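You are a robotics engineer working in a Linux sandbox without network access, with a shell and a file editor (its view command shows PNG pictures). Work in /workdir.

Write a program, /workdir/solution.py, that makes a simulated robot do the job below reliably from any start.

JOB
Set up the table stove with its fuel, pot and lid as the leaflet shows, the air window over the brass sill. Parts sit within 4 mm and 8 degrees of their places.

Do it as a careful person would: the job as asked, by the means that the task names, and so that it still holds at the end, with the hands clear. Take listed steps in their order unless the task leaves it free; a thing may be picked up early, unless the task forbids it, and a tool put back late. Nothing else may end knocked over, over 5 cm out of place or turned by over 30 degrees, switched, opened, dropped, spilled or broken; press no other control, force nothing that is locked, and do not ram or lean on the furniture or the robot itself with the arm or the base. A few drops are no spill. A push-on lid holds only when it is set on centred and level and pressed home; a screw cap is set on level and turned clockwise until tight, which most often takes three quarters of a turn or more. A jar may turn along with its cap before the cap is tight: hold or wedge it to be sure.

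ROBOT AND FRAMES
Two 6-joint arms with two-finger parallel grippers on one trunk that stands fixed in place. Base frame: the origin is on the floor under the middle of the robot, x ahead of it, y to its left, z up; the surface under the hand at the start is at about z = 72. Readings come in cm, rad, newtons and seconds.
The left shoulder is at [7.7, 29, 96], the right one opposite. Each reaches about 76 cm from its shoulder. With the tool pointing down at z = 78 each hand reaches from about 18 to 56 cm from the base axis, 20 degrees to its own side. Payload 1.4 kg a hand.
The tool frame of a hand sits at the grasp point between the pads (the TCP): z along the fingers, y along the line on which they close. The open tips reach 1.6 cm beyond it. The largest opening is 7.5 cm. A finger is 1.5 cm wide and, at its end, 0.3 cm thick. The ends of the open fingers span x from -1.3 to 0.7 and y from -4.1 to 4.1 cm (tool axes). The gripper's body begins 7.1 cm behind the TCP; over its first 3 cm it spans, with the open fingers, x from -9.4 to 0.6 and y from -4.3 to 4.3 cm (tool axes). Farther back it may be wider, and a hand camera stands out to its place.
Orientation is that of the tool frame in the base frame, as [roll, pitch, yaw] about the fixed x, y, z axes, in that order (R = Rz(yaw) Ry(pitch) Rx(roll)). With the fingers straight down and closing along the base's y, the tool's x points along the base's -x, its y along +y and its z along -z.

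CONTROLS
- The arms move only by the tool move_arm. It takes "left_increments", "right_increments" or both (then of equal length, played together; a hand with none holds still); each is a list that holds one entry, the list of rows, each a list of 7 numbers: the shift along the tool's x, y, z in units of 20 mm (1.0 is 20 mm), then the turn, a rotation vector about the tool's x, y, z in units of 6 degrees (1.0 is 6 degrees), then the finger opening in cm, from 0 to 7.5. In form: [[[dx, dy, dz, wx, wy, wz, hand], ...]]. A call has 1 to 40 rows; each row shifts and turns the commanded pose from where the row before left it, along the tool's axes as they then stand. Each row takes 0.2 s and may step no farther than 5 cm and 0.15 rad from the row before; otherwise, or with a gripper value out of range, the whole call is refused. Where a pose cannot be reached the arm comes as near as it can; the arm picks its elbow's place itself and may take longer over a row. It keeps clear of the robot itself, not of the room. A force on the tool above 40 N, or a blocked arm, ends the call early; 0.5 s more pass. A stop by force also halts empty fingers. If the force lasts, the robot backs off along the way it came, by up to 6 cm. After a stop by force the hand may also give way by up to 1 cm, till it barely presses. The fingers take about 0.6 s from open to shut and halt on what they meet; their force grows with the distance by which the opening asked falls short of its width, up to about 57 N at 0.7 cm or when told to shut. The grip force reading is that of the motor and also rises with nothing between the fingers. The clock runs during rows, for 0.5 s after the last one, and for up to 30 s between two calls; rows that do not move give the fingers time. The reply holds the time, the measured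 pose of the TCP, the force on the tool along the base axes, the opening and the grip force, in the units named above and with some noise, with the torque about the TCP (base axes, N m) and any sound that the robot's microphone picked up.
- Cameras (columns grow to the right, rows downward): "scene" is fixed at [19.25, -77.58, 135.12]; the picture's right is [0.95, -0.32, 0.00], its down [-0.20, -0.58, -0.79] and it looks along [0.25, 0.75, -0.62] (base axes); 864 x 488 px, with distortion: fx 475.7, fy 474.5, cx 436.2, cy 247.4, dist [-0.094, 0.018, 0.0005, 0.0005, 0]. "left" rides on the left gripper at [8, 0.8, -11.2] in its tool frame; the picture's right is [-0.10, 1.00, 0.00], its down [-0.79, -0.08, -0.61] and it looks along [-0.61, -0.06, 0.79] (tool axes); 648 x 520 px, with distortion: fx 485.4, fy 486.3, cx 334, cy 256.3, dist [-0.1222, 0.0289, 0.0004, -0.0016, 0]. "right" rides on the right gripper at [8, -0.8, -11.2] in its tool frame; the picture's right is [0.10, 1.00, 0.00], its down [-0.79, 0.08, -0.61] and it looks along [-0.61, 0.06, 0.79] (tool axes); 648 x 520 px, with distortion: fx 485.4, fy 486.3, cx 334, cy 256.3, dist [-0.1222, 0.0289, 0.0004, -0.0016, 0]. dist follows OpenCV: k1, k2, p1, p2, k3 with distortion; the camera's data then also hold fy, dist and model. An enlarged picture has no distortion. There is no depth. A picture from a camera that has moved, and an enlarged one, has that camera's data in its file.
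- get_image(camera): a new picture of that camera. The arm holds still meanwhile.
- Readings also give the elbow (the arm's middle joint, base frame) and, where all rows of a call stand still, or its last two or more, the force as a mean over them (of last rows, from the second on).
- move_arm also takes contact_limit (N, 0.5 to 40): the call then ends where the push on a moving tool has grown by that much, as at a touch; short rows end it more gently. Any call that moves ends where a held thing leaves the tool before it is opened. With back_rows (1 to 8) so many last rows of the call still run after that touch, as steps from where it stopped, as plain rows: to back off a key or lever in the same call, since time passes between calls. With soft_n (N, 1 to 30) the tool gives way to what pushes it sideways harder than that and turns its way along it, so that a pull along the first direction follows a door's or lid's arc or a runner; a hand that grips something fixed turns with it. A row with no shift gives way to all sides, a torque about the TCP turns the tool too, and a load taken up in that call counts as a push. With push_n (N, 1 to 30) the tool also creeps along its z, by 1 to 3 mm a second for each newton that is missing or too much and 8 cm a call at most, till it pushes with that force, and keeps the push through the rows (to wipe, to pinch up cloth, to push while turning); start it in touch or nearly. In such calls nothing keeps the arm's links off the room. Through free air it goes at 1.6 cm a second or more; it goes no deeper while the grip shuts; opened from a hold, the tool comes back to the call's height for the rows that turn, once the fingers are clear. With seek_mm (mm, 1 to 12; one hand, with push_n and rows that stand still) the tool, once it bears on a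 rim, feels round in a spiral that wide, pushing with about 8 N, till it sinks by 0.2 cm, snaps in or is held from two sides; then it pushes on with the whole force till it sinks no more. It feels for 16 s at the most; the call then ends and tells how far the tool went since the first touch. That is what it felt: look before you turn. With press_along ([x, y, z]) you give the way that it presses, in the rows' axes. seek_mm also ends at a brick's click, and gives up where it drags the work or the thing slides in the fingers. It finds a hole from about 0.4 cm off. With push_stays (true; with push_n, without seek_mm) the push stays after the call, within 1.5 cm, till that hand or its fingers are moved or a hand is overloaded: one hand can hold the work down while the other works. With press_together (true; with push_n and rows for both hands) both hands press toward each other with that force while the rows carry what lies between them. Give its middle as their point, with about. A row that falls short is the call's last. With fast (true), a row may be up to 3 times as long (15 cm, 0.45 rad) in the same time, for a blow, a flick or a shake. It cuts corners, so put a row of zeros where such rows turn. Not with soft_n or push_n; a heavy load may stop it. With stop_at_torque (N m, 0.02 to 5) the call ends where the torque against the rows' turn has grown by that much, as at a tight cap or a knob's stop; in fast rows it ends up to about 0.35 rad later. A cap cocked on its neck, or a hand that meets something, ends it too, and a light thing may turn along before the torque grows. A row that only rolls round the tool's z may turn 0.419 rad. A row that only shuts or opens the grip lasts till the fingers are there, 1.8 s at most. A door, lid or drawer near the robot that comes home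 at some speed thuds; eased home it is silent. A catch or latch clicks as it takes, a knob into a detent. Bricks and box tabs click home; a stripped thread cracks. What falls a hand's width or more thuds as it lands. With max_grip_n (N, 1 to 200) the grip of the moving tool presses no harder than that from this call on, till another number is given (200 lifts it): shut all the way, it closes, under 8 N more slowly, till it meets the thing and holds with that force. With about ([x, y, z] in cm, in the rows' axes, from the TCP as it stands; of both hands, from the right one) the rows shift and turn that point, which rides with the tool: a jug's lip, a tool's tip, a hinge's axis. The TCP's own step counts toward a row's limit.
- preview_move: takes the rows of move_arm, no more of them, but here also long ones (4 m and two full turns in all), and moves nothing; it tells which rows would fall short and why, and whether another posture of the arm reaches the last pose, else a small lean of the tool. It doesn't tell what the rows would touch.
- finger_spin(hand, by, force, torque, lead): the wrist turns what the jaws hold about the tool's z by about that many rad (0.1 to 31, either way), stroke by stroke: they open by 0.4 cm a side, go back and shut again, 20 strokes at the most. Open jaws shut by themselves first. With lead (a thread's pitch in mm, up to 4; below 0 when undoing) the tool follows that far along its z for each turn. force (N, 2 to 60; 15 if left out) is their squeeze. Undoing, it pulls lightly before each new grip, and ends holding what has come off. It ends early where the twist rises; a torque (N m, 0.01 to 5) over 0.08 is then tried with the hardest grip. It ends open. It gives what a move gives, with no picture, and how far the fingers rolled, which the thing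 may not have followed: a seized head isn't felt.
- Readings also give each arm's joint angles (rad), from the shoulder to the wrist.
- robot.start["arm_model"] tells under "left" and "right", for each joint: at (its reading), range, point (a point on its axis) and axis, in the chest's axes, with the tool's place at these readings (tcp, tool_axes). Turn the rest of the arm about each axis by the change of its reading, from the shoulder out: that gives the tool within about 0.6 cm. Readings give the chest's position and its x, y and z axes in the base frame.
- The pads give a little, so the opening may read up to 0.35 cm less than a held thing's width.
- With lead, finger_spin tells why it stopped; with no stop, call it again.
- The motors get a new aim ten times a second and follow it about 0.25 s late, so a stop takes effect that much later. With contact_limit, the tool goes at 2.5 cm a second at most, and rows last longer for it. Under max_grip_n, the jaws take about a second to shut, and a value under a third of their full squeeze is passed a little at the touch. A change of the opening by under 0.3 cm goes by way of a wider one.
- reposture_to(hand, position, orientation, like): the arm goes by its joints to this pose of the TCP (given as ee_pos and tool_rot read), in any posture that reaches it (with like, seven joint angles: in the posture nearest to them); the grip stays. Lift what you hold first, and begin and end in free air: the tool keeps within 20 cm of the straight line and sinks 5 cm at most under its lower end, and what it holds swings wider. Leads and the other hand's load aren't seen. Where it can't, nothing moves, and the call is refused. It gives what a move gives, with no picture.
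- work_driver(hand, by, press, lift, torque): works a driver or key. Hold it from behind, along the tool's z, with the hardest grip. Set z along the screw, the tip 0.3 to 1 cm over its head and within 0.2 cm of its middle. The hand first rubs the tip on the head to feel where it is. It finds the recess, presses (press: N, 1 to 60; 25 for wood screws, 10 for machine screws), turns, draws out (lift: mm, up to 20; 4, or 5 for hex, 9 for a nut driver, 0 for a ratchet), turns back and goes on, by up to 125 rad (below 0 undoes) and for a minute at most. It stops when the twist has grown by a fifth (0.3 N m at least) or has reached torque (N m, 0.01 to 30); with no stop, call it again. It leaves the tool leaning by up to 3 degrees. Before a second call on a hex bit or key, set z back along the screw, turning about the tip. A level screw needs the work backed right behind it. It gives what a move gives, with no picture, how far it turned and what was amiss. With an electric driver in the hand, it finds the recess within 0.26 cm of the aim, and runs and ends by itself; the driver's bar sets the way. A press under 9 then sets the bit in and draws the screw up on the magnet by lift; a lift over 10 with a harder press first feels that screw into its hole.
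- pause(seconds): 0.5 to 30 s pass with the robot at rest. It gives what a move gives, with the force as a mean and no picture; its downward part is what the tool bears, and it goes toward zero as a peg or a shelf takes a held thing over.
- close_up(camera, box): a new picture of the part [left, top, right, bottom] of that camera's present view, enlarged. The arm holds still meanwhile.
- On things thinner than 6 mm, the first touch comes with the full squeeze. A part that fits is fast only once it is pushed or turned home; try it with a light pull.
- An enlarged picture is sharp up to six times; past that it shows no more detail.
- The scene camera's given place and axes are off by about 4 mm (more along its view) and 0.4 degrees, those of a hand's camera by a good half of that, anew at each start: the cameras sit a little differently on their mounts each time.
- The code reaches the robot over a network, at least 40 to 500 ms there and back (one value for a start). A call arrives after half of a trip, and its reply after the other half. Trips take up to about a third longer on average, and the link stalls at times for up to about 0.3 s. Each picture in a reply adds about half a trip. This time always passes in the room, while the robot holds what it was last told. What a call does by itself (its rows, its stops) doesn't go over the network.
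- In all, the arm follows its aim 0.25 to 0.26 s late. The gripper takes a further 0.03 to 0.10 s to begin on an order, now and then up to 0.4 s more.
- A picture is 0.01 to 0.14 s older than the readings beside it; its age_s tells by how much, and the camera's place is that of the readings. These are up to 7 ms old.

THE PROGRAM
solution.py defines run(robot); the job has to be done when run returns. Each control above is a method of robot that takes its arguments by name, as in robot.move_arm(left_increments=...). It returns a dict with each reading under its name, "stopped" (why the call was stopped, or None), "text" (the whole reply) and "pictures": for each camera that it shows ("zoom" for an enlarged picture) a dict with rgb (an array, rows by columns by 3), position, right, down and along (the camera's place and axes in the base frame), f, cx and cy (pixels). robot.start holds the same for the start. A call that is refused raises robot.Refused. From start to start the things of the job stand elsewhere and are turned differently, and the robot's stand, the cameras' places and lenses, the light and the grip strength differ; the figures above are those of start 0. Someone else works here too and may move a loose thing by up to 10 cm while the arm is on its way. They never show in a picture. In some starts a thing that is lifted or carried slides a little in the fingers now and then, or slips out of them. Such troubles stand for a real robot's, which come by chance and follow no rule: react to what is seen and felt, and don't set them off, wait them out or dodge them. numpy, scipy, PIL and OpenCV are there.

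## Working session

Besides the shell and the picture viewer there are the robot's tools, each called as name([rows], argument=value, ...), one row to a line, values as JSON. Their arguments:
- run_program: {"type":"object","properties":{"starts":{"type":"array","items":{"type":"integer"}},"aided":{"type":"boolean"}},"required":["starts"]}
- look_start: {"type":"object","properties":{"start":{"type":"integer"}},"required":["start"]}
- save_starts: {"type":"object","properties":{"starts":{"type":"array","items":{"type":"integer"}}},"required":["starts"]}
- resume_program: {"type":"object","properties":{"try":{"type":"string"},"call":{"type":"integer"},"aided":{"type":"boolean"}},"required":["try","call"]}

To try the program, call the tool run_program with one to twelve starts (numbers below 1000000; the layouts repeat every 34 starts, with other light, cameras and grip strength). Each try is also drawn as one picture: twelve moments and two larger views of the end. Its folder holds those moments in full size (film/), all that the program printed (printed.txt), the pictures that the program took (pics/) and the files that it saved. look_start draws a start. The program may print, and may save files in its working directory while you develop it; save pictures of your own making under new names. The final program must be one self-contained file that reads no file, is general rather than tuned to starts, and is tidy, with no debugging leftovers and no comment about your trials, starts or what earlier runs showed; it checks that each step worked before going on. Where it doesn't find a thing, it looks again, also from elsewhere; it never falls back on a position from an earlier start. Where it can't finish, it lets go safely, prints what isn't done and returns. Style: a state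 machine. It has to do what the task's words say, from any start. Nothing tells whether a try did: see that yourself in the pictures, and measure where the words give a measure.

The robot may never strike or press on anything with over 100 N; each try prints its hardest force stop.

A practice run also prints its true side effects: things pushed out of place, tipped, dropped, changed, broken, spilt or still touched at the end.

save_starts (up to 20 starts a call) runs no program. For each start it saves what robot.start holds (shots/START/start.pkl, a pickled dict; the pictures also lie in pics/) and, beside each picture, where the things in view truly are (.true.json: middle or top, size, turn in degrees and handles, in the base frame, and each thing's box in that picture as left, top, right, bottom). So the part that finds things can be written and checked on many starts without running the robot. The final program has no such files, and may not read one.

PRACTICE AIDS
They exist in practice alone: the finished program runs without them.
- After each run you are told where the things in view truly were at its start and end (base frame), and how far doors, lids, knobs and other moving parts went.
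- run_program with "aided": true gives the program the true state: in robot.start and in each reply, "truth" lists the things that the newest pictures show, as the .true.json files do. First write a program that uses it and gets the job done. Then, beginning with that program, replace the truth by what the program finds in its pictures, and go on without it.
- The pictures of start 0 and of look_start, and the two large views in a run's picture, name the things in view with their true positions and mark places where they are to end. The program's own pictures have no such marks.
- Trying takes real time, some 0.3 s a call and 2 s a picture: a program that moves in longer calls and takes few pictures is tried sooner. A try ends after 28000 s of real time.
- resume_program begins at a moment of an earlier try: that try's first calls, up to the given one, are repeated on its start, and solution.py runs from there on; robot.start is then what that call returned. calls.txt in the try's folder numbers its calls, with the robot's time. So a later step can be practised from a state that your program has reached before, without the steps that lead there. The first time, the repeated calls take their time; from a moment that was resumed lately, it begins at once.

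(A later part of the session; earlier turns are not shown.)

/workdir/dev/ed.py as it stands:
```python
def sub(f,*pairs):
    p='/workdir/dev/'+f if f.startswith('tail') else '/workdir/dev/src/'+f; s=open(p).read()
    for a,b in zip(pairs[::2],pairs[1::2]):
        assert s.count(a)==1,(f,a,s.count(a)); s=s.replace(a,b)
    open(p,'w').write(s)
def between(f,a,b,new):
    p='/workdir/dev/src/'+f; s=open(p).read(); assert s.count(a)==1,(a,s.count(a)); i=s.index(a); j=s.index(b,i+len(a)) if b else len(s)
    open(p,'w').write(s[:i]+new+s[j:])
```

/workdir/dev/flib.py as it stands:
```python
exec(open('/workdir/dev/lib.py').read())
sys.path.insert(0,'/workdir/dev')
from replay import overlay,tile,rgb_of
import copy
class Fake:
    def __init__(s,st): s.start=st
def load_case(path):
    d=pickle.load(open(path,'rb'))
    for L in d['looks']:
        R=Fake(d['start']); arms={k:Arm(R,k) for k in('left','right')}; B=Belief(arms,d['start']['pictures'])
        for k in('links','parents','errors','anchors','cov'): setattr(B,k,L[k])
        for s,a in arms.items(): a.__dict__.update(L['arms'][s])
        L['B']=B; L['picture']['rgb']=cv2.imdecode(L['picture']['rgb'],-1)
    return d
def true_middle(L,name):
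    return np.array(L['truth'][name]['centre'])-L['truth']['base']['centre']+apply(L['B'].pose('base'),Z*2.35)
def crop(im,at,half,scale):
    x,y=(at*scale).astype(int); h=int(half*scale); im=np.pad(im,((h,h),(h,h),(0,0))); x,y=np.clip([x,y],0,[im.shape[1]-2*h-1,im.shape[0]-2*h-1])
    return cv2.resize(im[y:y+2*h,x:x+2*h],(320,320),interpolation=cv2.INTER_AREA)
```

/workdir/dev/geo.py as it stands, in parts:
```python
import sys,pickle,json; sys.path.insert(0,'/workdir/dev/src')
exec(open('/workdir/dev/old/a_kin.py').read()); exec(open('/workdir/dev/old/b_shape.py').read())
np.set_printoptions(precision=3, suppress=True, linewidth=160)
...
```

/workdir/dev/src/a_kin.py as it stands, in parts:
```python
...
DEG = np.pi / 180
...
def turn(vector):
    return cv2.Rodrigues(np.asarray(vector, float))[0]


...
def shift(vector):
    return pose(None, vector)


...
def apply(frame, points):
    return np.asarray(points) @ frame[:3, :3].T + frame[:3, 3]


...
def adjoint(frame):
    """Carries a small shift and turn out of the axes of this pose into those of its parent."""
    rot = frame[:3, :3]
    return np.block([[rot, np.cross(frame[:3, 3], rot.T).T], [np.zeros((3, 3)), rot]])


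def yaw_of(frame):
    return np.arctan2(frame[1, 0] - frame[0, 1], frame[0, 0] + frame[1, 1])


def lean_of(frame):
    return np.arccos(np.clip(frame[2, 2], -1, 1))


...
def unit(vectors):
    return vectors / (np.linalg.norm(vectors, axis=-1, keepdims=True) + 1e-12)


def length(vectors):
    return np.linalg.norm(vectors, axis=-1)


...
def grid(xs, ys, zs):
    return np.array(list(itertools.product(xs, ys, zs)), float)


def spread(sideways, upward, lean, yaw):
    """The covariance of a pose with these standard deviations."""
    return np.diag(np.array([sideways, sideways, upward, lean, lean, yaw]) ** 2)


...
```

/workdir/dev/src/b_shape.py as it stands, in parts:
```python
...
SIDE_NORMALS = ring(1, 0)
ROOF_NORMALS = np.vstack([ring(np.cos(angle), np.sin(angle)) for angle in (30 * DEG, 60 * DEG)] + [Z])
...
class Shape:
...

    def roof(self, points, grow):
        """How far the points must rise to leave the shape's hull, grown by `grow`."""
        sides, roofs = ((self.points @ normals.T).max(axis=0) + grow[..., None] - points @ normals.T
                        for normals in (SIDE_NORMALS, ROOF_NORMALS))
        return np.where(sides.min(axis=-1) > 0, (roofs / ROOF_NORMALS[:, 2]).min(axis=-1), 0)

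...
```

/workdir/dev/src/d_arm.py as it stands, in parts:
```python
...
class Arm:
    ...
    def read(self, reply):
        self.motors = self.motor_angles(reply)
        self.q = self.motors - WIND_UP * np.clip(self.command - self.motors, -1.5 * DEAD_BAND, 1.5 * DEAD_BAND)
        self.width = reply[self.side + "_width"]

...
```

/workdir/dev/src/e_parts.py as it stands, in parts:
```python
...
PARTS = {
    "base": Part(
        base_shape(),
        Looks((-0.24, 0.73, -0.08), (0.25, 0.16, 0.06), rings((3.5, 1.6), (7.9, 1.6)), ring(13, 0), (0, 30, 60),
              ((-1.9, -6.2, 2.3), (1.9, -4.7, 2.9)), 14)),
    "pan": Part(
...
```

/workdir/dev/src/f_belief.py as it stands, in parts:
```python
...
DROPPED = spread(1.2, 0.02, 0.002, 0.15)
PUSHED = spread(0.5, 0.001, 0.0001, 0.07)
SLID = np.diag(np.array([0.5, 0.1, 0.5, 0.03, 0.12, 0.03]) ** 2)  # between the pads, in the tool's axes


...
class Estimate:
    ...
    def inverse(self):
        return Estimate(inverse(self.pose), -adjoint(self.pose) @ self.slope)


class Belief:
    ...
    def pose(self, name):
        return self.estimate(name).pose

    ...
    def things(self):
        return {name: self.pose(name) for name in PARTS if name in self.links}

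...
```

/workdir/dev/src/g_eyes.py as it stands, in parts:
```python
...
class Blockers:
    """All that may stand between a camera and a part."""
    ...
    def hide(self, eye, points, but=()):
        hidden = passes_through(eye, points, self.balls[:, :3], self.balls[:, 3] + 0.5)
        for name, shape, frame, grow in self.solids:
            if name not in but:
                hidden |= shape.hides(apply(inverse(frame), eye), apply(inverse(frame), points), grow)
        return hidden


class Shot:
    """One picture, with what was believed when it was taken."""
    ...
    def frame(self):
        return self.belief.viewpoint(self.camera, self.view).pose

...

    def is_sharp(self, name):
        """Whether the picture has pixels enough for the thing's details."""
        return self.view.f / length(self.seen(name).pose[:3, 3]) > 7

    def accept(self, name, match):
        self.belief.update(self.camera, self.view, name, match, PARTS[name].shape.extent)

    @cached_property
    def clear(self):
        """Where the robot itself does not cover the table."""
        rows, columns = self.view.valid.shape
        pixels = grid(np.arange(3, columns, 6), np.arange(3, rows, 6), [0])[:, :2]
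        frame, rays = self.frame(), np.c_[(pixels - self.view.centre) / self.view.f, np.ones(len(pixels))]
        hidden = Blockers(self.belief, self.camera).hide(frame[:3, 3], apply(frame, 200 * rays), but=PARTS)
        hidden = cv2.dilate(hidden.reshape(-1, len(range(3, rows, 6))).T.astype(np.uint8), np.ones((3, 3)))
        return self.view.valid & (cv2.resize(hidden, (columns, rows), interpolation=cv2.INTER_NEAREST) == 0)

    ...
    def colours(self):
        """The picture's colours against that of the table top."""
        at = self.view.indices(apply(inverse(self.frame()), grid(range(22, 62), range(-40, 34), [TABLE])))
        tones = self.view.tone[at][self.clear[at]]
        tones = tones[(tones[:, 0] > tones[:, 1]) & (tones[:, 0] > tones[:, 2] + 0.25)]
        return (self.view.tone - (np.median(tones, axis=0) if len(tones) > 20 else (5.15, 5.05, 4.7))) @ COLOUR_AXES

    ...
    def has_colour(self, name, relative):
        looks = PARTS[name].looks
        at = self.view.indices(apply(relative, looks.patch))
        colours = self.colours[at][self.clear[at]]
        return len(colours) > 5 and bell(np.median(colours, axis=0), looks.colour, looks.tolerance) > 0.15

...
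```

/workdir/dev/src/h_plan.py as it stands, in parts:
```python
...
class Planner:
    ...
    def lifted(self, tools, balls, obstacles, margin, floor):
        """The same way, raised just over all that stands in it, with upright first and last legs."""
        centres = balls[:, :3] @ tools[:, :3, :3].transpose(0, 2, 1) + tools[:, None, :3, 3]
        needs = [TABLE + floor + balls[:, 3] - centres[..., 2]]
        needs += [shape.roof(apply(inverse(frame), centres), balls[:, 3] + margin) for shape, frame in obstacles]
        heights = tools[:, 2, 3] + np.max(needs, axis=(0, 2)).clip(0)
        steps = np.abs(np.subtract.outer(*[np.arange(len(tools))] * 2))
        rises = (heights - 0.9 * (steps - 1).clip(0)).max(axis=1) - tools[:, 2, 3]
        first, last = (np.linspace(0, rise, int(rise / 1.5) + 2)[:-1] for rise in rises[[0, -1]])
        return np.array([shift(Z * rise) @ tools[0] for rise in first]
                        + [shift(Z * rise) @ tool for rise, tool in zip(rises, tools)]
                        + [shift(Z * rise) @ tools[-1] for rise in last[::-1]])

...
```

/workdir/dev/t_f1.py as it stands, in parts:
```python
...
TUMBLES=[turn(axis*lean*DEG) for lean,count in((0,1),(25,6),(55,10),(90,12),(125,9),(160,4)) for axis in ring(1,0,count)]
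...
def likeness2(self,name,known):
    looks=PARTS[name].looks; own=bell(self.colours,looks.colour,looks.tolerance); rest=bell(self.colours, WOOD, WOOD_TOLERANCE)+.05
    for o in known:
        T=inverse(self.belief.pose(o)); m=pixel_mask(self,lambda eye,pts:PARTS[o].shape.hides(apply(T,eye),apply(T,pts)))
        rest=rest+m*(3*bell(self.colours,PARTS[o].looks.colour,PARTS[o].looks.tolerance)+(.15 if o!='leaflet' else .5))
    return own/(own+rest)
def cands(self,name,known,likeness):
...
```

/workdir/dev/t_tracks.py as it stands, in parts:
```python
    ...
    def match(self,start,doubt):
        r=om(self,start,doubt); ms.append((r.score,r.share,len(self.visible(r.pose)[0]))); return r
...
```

View /workdir/dev/m.png

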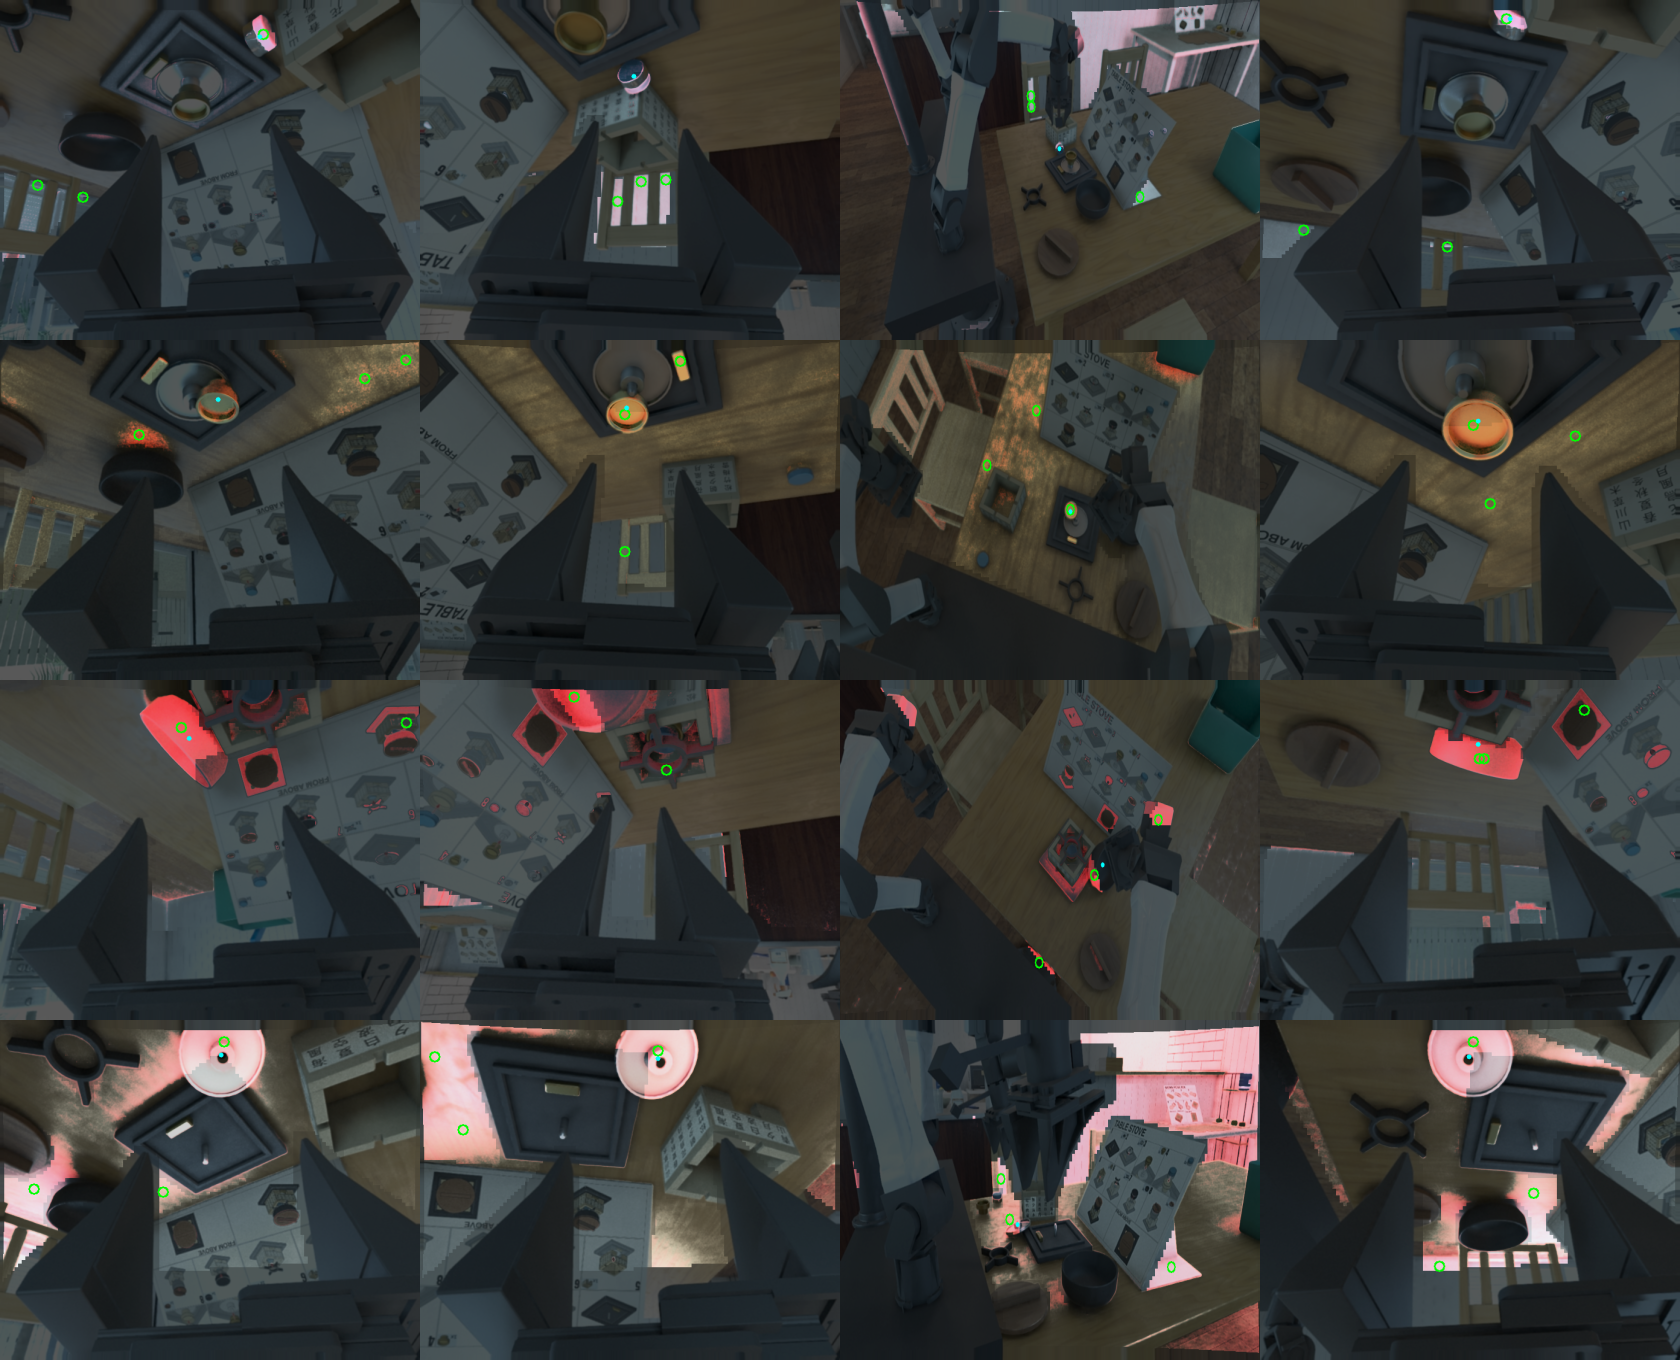

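```bash
cd /workdir; export OMP_NUM_THREADS=1 OPENBLAS_NUM_THREADS=1
cat > dev/t_f2.py <<'E'
__name__='x'
exec(open('/workdir/dev/t_f1.py').read())
def tumbled(s,name,place):
    part,fit=PARTS[name],s.fit(name); into=inverse(s.frame()); out=[]
    for rot,yaw in itertools.product(TUMBLES,part.looks.yaws):
        g=into@pose(rot@turn(Z*yaw*DEG),place)@shift(-part.shape.middle)
        sight=unit(inverse(g)[:3,3]); D=spread(*[.3+.2*part.shape.radius]*2,.22,.2); D[:3,:3]+=np.outer(sight,sight)*2.5**2
        A=adjoint(shift(part.shape.middle)); m=fit.match(g,A@D@A.T)
        if m.share>.3: out.append(m)
    return out
for f in sorted(glob.glob('/workdir/dev/fallen/*.pkl'))[int(sys.argv[1])::2]:
    d=load_case(f); n=d['name']
    for L in d['looks'][:5]:
        s=Shot(L['B'],L['camera'],L['picture']); tm=true_middle(L,n); p=apply(inverse(s.frame()),tm); known=set(L['B'].things())-{n}
        lk=likeness2(s,n,known); pl,rs=cands(s,n,known,lk)
        print(n,L['call'],L['camera'],'true tilt',L['truth'][n]['tilt'])
        for q,r in zip(pl,rs):
            t0=time.time(); ms=sorted(tumbled(s,n,q),key=lambda m:-m.score)
            def de(m): T=s.frame()@m.pose; return '%.2f/%.1f e%.1f t%.0f%s'%(m.score,m.share,length(apply(T,PARTS[n].shape.middle)-tm),lean_of(T)/DEG,'' if s.has_colour(n,m.pose) else 'X')
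            print('   cand %.2f off %.1f %.1fs '%(r,length(q-tm),time.time()-t0),' | '.join(de(m) for m in ms[:6]),flush=True)
E
timeout 500 python dev/t_f2.py 0 > /tmp/a.txt & timeout 500 python dev/t_f2.py 1 > /tmp/b.txt; wait; cat /tmp/a.txt /tmp/b.txt
```

```text
tablet 105 left true tilt 90
   cand 0.54 off 1.0 1.0s  0.71/0.9 e0.2 t89X | 0.70/0.9 e0.2 t89X | 0.60/0.9 e0.3 t90X | 0.54/0.9 e1.3 t94X | 0.51/0.9 e1.1 t60X | 0.48/0.9 e0.8 t118X
   cand 0.19 off 63.1 0.8s  0.62/1.0 e62.7 t13X | 0.62/1.0 e62.6 t13X | 0.62/1.0 e62.5 t14X | 0.59/1.0 e61.0 t90X | 0.59/1.0 e61.4 t24X | 0.59/1.0 e62.2 t23X
   cand 0.18 off 65.5 0.8s  0.56/1.0 e55.6 t91X | 0.54/0.6 e64.9 t17X | 0.54/0.7 e65.3 t16X | 0.52/0.7 e61.3 t7X | 0.52/0.5 e64.4 t51X | 0.52/0.7 e64.0 t170X
tablet 108 right true tilt 90
   cand 0.57 off 38.3 0.8s  0.48/1.0 e37.3 t114 | 0.48/0.9 e38.9 t117X | 0.47/0.9 e37.8 t125X | 0.47/0.9 e37.8 t122X | 0.47/0.9 e37.7 t125X | 0.46/0.9 e37.9 t147X
   cand 0.56 off 37.0 0.8s  0.50/0.6 e35.1 t155X | 0.47/0.8 e33.6 t114X | 0.45/1.0 e34.6 t88X | 0.44/0.7 e36.5 t118X | 0.44/0.7 e35.4 t25 | 0.43/0.7 e35.5 t25
   cand 0.49 off 55.0 0.8s  0.44/1.0 e48.0 t90X | 0.41/1.0 e49.8 t93X | 0.37/1.0 e61.7 t90 | 0.36/1.0 e51.2 t88 | 0.35/1.0 e48.9 t87X | 0.31/1.0 e64.8 t26
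tablet 109 scene true tilt 90
   cand 0.44 off 39.0 0.8s  0.59/1.0 e39.6 t128X | 0.58/1.0 e39.2 t122X | 0.58/1.0 e39.5 t125X | 0.58/1.0 e39.6 t124X | 0.57/1.0 e38.1 t57X | 0.56/1.0 e39.3 t128X
   cand 0.42 off 50.0 0.7s  0.46/1.0 e47.4 t152X | 0.46/1.0 e48.2 t63X | 0.45/1.0 e48.2 t130X | 0.45/1.0 e48.2 t81X | 0.45/1.0 e48.7 t119X | 0.45/1.0 e47.0 t31X
   cand 0.36 off 41.1 0.7s  0.39/0.7 e39.4 t134X | 0.37/0.6 e39.5 t136X | 0.36/0.6 e39.1 t136X | 0.35/0.6 e40.1 t41X | 0.33/0.6 e39.6 t138X | 0.32/0.6 e39.5 t44X
tablet 112 left true tilt 90
   cand 0.52 off 0.9 0.7s  0.70/0.4 e0.2 t89 | 0.58/0.4 e1.4 t141 | 0.57/0.5 e0.2 t48X | 0.51/0.4 e1.7 t147X | 0.51/0.4 e3.2 t109 | 0.50/0.5 e1.1 t30X
   cand 0.29 off 65.2 0.7s  0.54/0.9 e66.7 t87X | 0.52/0.9 e63.0 t95X | 0.52/1.0 e66.4 t86X | 0.50/0.9 e66.0 t112X | 0.49/0.8 e62.8 t88X | 0.48/1.0 e63.1 t88X
   cand 0.21 off 66.7 0.8s  0.46/1.0 e68.9 t158X | 0.46/1.0 e67.5 t158X | 0.45/1.0 e68.4 t21X | 0.42/1.0 e67.1 t19X | 0.36/1.0 e64.9 t155X | 0.36/0.4 e64.6 t110X
tablet 115 right true tilt 90
   cand 0.52 off 38.7 0.8s  0.48/1.0 e37.9 t90X | 0.45/1.0 e41.0 t90X | 0.45/1.0 e39.7 t116X | 0.43/1.0 e41.0 t93X | 0.43/1.0 e33.4 t27X | 0.42/1.0 e39.8 t117X
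   cand 0.51 off 40.2 0.8s  0.46/1.0 e33.7 t26X | 0.44/1.0 e41.0 t118X | 0.43/1.0 e40.7 t119X | 0.41/1.0 e36.7 t90X | 0.41/1.0 e40.7 t118X | 0.38/1.0 e43.1 t163X
   cand 0.49 off 40.4 0.8s  0.51/1.0 e34.7 t90X | 0.50/1.0 e34.3 t90X | 0.49/1.0 e42.0 t90X | 0.44/1.0 e33.1 t32X | 0.44/1.0 e35.5 t95X | 0.44/1.0 e43.4 t90X
pot 207 left true tilt 53
   cand 0.69 off 1.9 1.6s  0.63/0.9 e0.3 t53 | 0.63/0.9 e0.3 t53 | 0.55/0.9 e1.5 t53 | 0.50/0.7 e0.5 t68 | 0.49/0.7 e0.6 t68 | 0.41/0.5 e4.6 t116
   cand 0.20 off 31.3 1.0s  0.33/0.3 e31.8 t136X | 0.29/0.5 e30.5 t67 | 0.25/0.4 e32.0 t126X | 0.25/0.7 e25.7 t124X | 0.24/0.8 e25.7 t100X | 0.24/1.0 e24.8 t94X
pot 210 right true tilt 53
   cand 0.54 off 6.2 1.3s  0.54/0.3 e3.3 t53 | 0.48/0.3 e8.7 t58 | 0.43/0.4 e10.6 t52 | 0.42/0.4 e5.6 t132 | 0.37/0.5 e12.3 t98 | 0.35/0.4 e6.6 t108
   cand 0.12 off 20.5 1.2s  0.21/0.3 e19.5 t29
pot 211 scene true tilt 53
   cand 0.78 off 26.8 1.3s  0.49/0.5 e22.7 t95 | 0.49/0.5 e23.0 t96 | 0.41/0.3 e25.3 t82 | 0.39/0.6 e27.9 t58 | 0.38/0.5 e28.1 t121 | 0.37/0.5 e24.8 t93
   cand 0.41 off 4.1 1.3s  0.57/0.4 e2.7 t53X | 0.56/0.4 e3.3 t53X | 0.46/0.3 e4.0 t101 | 0.43/0.3 e4.1 t8 | 0.42/0.3 e8.1 t26 | 0.41/0.5 e4.6 t80X
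   cand 0.20 off 34.0 1.1s  0.75/0.4 e35.2 t88X | 0.56/0.3 e35.9 t93X | 0.56/0.6 e35.2 t92X | 0.56/0.4 e36.8 t75X | 0.56/0.4 e36.8 t74X | 0.55/0.4 e36.8 t74X
pot 214 left true tilt 53
   cand 0.54 off 4.7 1.6s  0.82/0.4 e0.4 t54 | 0.82/0.4 e0.4 t54 | 0.41/0.8 e2.9 t37 | 0.39/0.8 e9.7 t44 | 0.37/0.4 e6.2 t100 | 0.33/0.4 e3.9 t98
   cand 0.40 off 10.2 1.6s  0.82/0.4 e0.4 t54 | 0.33/0.9 e2.0 t132 | 0.28/0.8 e0.8 t27 | 0.26/0.8 e1.1 t27 | 0.25/0.9 e11.2 t120X | 0.25/0.9 e0.7 t31
   cand 0.13 off 15.0 1.3s  0.41/0.7 e18.2 t132X | 0.39/0.6 e16.8 t55 | 0.36/0.4 e18.1 t146 | 0.34/0.7 e15.6 t104 | 0.33/0.3 e18.0 t19 | 0.30/0.4 e19.3 t101X
pot 217 right true tilt 53
   cand 0.64 off 2.9 1.3s  0.57/0.5 e1.4 t52 | 0.57/0.5 e1.5 t52 | 0.42/0.3 e2.3 t91 | 0.40/0.5 e11.7 t52 | 0.39/0.5 e8.1 t120 | 0.39/0.5 e7.9 t120
   cand 0.16 off 56.5 1.3s  0.35/1.0 e61.4 t90X | 0.32/1.0 e50.7 t46X | 0.32/1.0 e55.1 t24X | 0.31/1.0 e58.9 t141X | 0.31/1.0 e56.2 t37X | 0.30/1.0 e57.0 t22X
   cand 0.16 off 60.7 1.3s  0.51/1.0 e64.8 t90X | 0.50/1.0 e59.0 t30X | 0.42/0.7 e62.2 t91X | 0.33/0.7 e60.9 t91X | 0.30/1.0 e60.2 t140X | 0.30/1.0 e60.1 t141X
cup 72 left true tilt 9
   cand 0.50 off 14.2 1.2s  0.40/0.5 e12.6 t130X | 0.34/0.8 e15.8 t31X | 0.33/0.6 e15.1 t11X | 0.30/0.8 e16.4 t142X | 0.28/0.9 e15.7 t152 | 0.27/0.5 e17.7 t118X
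   cand 0.37 off 21.4 0.9s  0.38/0.7 e24.6 t36X | 0.35/0.6 e23.8 t37X | 0.29/0.7 e20.3 t25X | 0.29/0.7 e20.0 t28X | 0.28/0.7 e22.7 t37X | 0.26/0.8 e19.5 t28X
   cand 0.29 off 17.8 1.2s  0.40/1.0 e21.4 t38X | 0.32/1.0 e17.1 t36X | 0.31/1.0 e18.8 t96 | 0.28/1.0 e16.4 t25X | 0.27/1.0 e17.4 t25X | 0.25/1.0 e17.0 t26X
cup 75 right true tilt 9
   cand 0.57 off 2.7 1.3s  0.54/0.9 e0.5 t10 | 0.54/0.9 e0.4 t9 | 0.53/0.9 e0.4 t10 | 0.53/0.9 e0.5 t9 | 0.53/0.9 e0.5 t9 | 0.52/0.9 e0.4 t9
   cand 0.25 off 8.9 1.2s  0.55/1.0 e10.8 t92X | 0.43/1.0 e11.7 t45X | 0.33/1.0 e7.1 t53X | 0.30/1.0 e8.4 t57X | 0.30/0.8 e8.3 t41X | 0.30/0.8 e7.4 t39X
   cand 0.21 off 64.6 1.1s  0.55/1.0 e60.9 t90X | 0.54/1.0 e62.7 t90X | 0.52/1.0 e61.8 t91X | 0.42/1.0 e59.8 t90X | 0.41/1.0 e62.8 t91X | 0.40/1.0 e61.8 t94X
cup 76 scene true tilt 9
   cand 0.55 off 2.4 1.2s  0.56/1.0 e1.9 t157 | 0.56/1.0 e2.2 t156 | 0.56/1.0 e1.9 t156 | 0.55/1.0 e1.8 t156 | 0.55/1.0 e2.1 t156 | 0.54/1.0 e2.0 t157
   cand 0.36 off 35.7 1.0s  0.36/1.0 e34.6 t72 | 0.22/0.7 e31.1 t81 | 0.18/0.6 e31.0 t101X | 0.14/0.8 e32.3 t75 | 0.14/0.4 e36.1 t117X | 0.14/0.4 e33.9 t36X
   cand 0.35 off 35.5 1.1s  0.45/1.0 e35.8 t68 | 0.30/0.7 e34.6 t107 | 0.28/0.6 e36.4 t110X | 0.27/0.3 e31.6 t105X | 0.26/0.5 e32.1 t69X | 0.23/0.4 e31.9 t128X
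cup 79 right true tilt 9
   cand 0.53 off 2.8 1.4s  0.59/1.0 e0.3 t9 | 0.59/1.0 e0.3 t9 | 0.59/1.0 e0.3 t9 | 0.59/1.0 e0.3 t9 | 0.59/1.0 e0.3 t9 | 0.59/1.0 e0.3 t9
   cand 0.21 off 9.2 1.2s  0.58/1.0 e3.9 t52X | 0.52/0.8 e4.7 t54X | 0.50/0.8 e4.6 t53X | 0.43/0.6 e6.1 t124X | 0.39/0.7 e5.3 t129X | 0.38/0.9 e5.0 t128X
   cand 0.18 off 14.4 1.3s  0.42/1.0 e12.3 t36X | 0.38/1.0 e12.8 t34X | 0.32/0.9 e7.8 t48 | 0.27/1.0 e20.0 t134 | 0.25/0.6 e9.4 t131 | 0.24/1.0 e10.5 t118
cup 82 left true tilt 9
   cand 0.49 off 14.2 1.2s  0.57/0.9 e10.3 t135X | 0.40/0.6 e10.8 t129X | 0.36/0.8 e14.7 t34X | 0.33/1.0 e15.3 t46X | 0.33/0.8 e14.5 t34X | 0.33/0.8 e14.7 t45X
   cand 0.35 off 21.4 1.0s  0.46/0.6 e25.3 t35X | 0.41/0.8 e25.0 t38X | 0.37/0.8 e22.3 t37X | 0.36/0.8 e23.4 t37X | 0.29/0.4 e23.0 t93X | 0.28/0.8 e19.7 t25X
   cand 0.30 off 17.3 1.2s  0.38/1.0 e18.0 t37X | 0.35/1.0 e15.8 t97 | 0.29/1.0 e17.6 t24X | 0.27/1.0 e15.0 t26X | 0.26/1.0 e15.9 t100 | 0.25/1.0 e18.6 t42X
pan 31 left true tilt 17
   cand 0.71 off 1.7 1.2s  0.59/0.6 e1.0 t170 | 0.59/0.6 e1.0 t170 | 0.58/0.6 e1.0 t170 | 0.58/0.6 e1.0 t170 | 0.56/0.7 e0.2 t16 | 0.56/0.7 e0.2 t16
   cand 0.69 off 36.6 1.2s  0.49/0.9 e41.6 t154 | 0.41/0.3 e39.3 t104X | 0.36/0.3 e39.9 t122X | 0.33/0.4 e37.8 t68X | 0.32/0.5 e34.9 t116X | 0.28/0.7 e37.6 t85
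   cand 0.60 off 25.4 1.1s  0.60/0.8 e28.8 t38 | 0.51/0.7 e31.8 t38 | 0.45/0.5 e27.0 t135 | 0.39/0.3 e25.3 t37 | 0.34/0.7 e29.1 t151 | 0.33/0.7 e28.6 t147
pan 33 left true tilt 17
   cand 0.85 off 1.3 1.3s  0.58/0.8 e0.1 t16 | 0.58/0.8 e0.1 t16 | 0.58/0.8 e0.1 t16 | 0.58/0.8 e0.1 t16 | 0.58/0.8 e0.1 t16 | 0.58/0.8 e0.1 t16
   cand 0.70 off 25.4 1.4s  0.58/1.0 e27.6 t37 | 0.50/1.0 e29.0 t143X | 0.49/1.0 e25.4 t143 | 0.46/0.4 e24.1 t75X | 0.44/1.0 e18.3 t113X | 0.43/0.9 e24.1 t35
   cand 0.68 off 22.0 1.2s  0.29/0.6 e18.1 t60 | 0.25/0.8 e16.6 t54 | 0.22/0.5 e21.1 t139 | 0.22/0.6 e24.6 t49 | 0.21/0.7 e16.9 t121X | 0.20/0.8 e15.3 t63X
pan 34 scene true tilt 17
   cand 0.74 off 49.1 1.3s  0.60/1.0 e52.2 t36 | 0.41/1.0 e52.2 t148X | 0.34/0.4 e44.1 t68 | 0.32/0.4 e45.0 t111 | 0.31/1.0 e49.1 t143X | 0.28/0.6 e46.2 t39
   cand 0.60 off 42.7 1.1s  0.58/0.6 e43.6 t17 | 0.44/0.6 e43.9 t22 | 0.42/0.6 e38.0 t18 | 0.37/0.6 e42.3 t17 | 0.36/1.0 e44.2 t99 | 0.35/1.0 e42.6 t104
   cand 0.59 off 3.8 1.2s  0.57/1.0 e1.6 t17 | 0.57/1.0 e1.2 t17 | 0.57/0.9 e2.8 t16 | 0.57/0.9 e2.4 t16 | 0.56/0.9 e3.3 t16 | 0.55/0.9 e2.7 t163
pan 36 left true tilt 17
   cand 0.81 off 27.0 1.3s  0.40/0.5 e30.9 t52 | 0.29/0.7 e29.0 t117 | 0.27/1.0 e26.4 t74X | 0.25/0.8 e20.4 t144 | 0.23/1.0 e27.1 t106X | 0.23/0.8 e23.5 t148
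   cand 0.78 off 1.9 1.3s  0.58/0.8 e0.1 t16 | 0.58/0.7 e0.2 t16 | 0.58/0.8 e0.1 t16 | 0.58/0.7 e0.1 t16 | 0.58/0.8 e0.1 t16 | 0.58/0.8 e0.1 t16
   cand 0.65 off 58.4 1.2s  0.48/0.8 e58.3 t86X | 0.40/1.0 e61.0 t23 | 0.38/1.0 e58.2 t32 | 0.37/1.0 e59.2 t29 | 0.32/0.8 e51.7 t17 | 0.32/1.0 e56.3 t164
pan 38 left true tilt 17
   cand 0.73 off 1.7 1.3s  0.56/0.6 e1.0 t170 | 0.56/0.6 e1.0 t170 | 0.56/0.7 e0.1 t16 | 0.56/0.7 e0.2 t16 | 0.56/0.7 e0.1 t16 | 0.55/0.7 e0.1 t16
   cand 0.69 off 39.5 1.2s  0.53/0.9 e42.8 t154 | 0.46/0.8 e37.4 t27 | 0.44/0.9 e38.2 t27 | 0.42/0.3 e45.3 t90X | 0.37/1.0 e42.2 t154 | 0.35/0.8 e42.5 t154
   cand 0.59 off 25.4 1.1s  0.49/0.4 e26.2 t135 | 0.45/1.0 e33.1 t38 | 0.43/0.6 e24.1 t134 | 0.42/0.8 e24.5 t41 | 0.40/0.8 e30.4 t145X | 0.37/0.5 e20.3 t126
```

```bash
cd /workdir; export OMP_NUM_THREADS=1 OPENBLAS_NUM_THREADS=1; cat dev/ed.py
cat > /tmp/e1.py <<'E'
exec(open('/workdir/dev/ed.py').read())
sub('b_shape.py','''    def roof(self, points, grow):
        """How far the points must rise to leave the shape's hull, grown by `grow`."""
        sides, roofs = ((self.points @ normals.T).max(axis=0) + grow[..., None] - points @ normals.T
                        for normals in (SIDE_NORMALS, ROOF_NORMALS))
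''','''    def roof(self, frame, points, grow):
        """How far the points must rise to leave the hull of the shape at `frame`, grown by `grow`."""
        own, heading = apply(frame, self.points), turn(Z * yaw_of(frame))
        sides, roofs = ((own @ normals).max(axis=0) + np.expand_dims(grow, -1) - points @ normals
                        for normals in (heading @ SIDE_NORMALS.T, heading @ ROOF_NORMALS.T))
''')
sub('h_plan.py','shape.roof(apply(inverse(frame), centres), balls[:, 3] + margin)','shape.roof(frame, centres, balls[:, 3] + margin)')
sub('f_belief.py','''PUSHED = spread(0.5, 0.001, 0.0001, 0.07)
''','''PUSHED = spread(0.5, 0.001, 0.0001, 0.07)
FALLEN = spread(0.4, 0.4, 0.05, 0.05)
''')
between('g_eyes.py','    @cached_property\n    def clear(self):','    @cached_property\n    def colours(self):','''    def covered_by(self, names):
        """The part of the picture that these things cover; with None, what the robot itself covers."""
        rows, columns = self.view.valid.shape
        pixels = grid(np.arange(3, columns, 6), np.arange(3, rows, 6), [0])[:, :2]
        frame, rays = self.frame(), np.c_[(pixels - self.view.centre) / self.view.f, np.ones(len(pixels))]
        hidden = Blockers(self.belief, self.camera).hide(frame[:3, 3], apply(frame, 200 * rays), names)
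        hidden = cv2.dilate(hidden.reshape(-1, len(range(3, rows, 6))).T.astype(np.uint8), np.ones((3, 3)))
        return cv2.resize(hidden, (columns, rows), interpolation=cv2.INTER_NEAREST) > 0

    @cached_property
    def clear(self):
        return self.view.valid & ~self.covered_by(ROBOT)

''')
E
sed -n 1,40p dev/src/g_eyes.py | head -5; grep -n "\.hide(" dev/src/*.py
```

```text
def sub(f,*pairs):
    p='/workdir/dev/'+f if f.startswith('tail') else '/workdir/dev/src/'+f; s=open(p).read()
    for a,b in zip(pairs[::2],pairs[1::2]):
        assert s.count(a)==1,(f,a,s.count(a)); s=s.replace(a,b)
    open(p,'w').write(s)
def between(f,a,b,new):
    p='/workdir/dev/src/'+f; s=open(p).read(); assert s.count(a)==1,(a,s.count(a)); i=s.index(a); j=s.index(b,i+len(a)) if b else len(s)
    open(p,'w').write(s[:i]+new+s[j:])


# --------------------------------------------------------------------------------------
# Looking: follow the known parts from picture to picture, and find the missing ones
# --------------------------------------------------------------------------------------
dev/src/g_eyes.py:53:                       lambda spots: blockers.hide(frame[:3, 3], apply(frame, spots), but=[name]), box)
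dev/src/g_eyes.py:68:        hidden = Blockers(self.belief, self.camera).hide(frame[:3, 3], apply(frame, 200 * rays), but=PARTS)
dev/src/h_plan.py:307:                hidden = blockers.hide(apply(tools[index], mount), points, but=[side, *self.belief.stack()])
```

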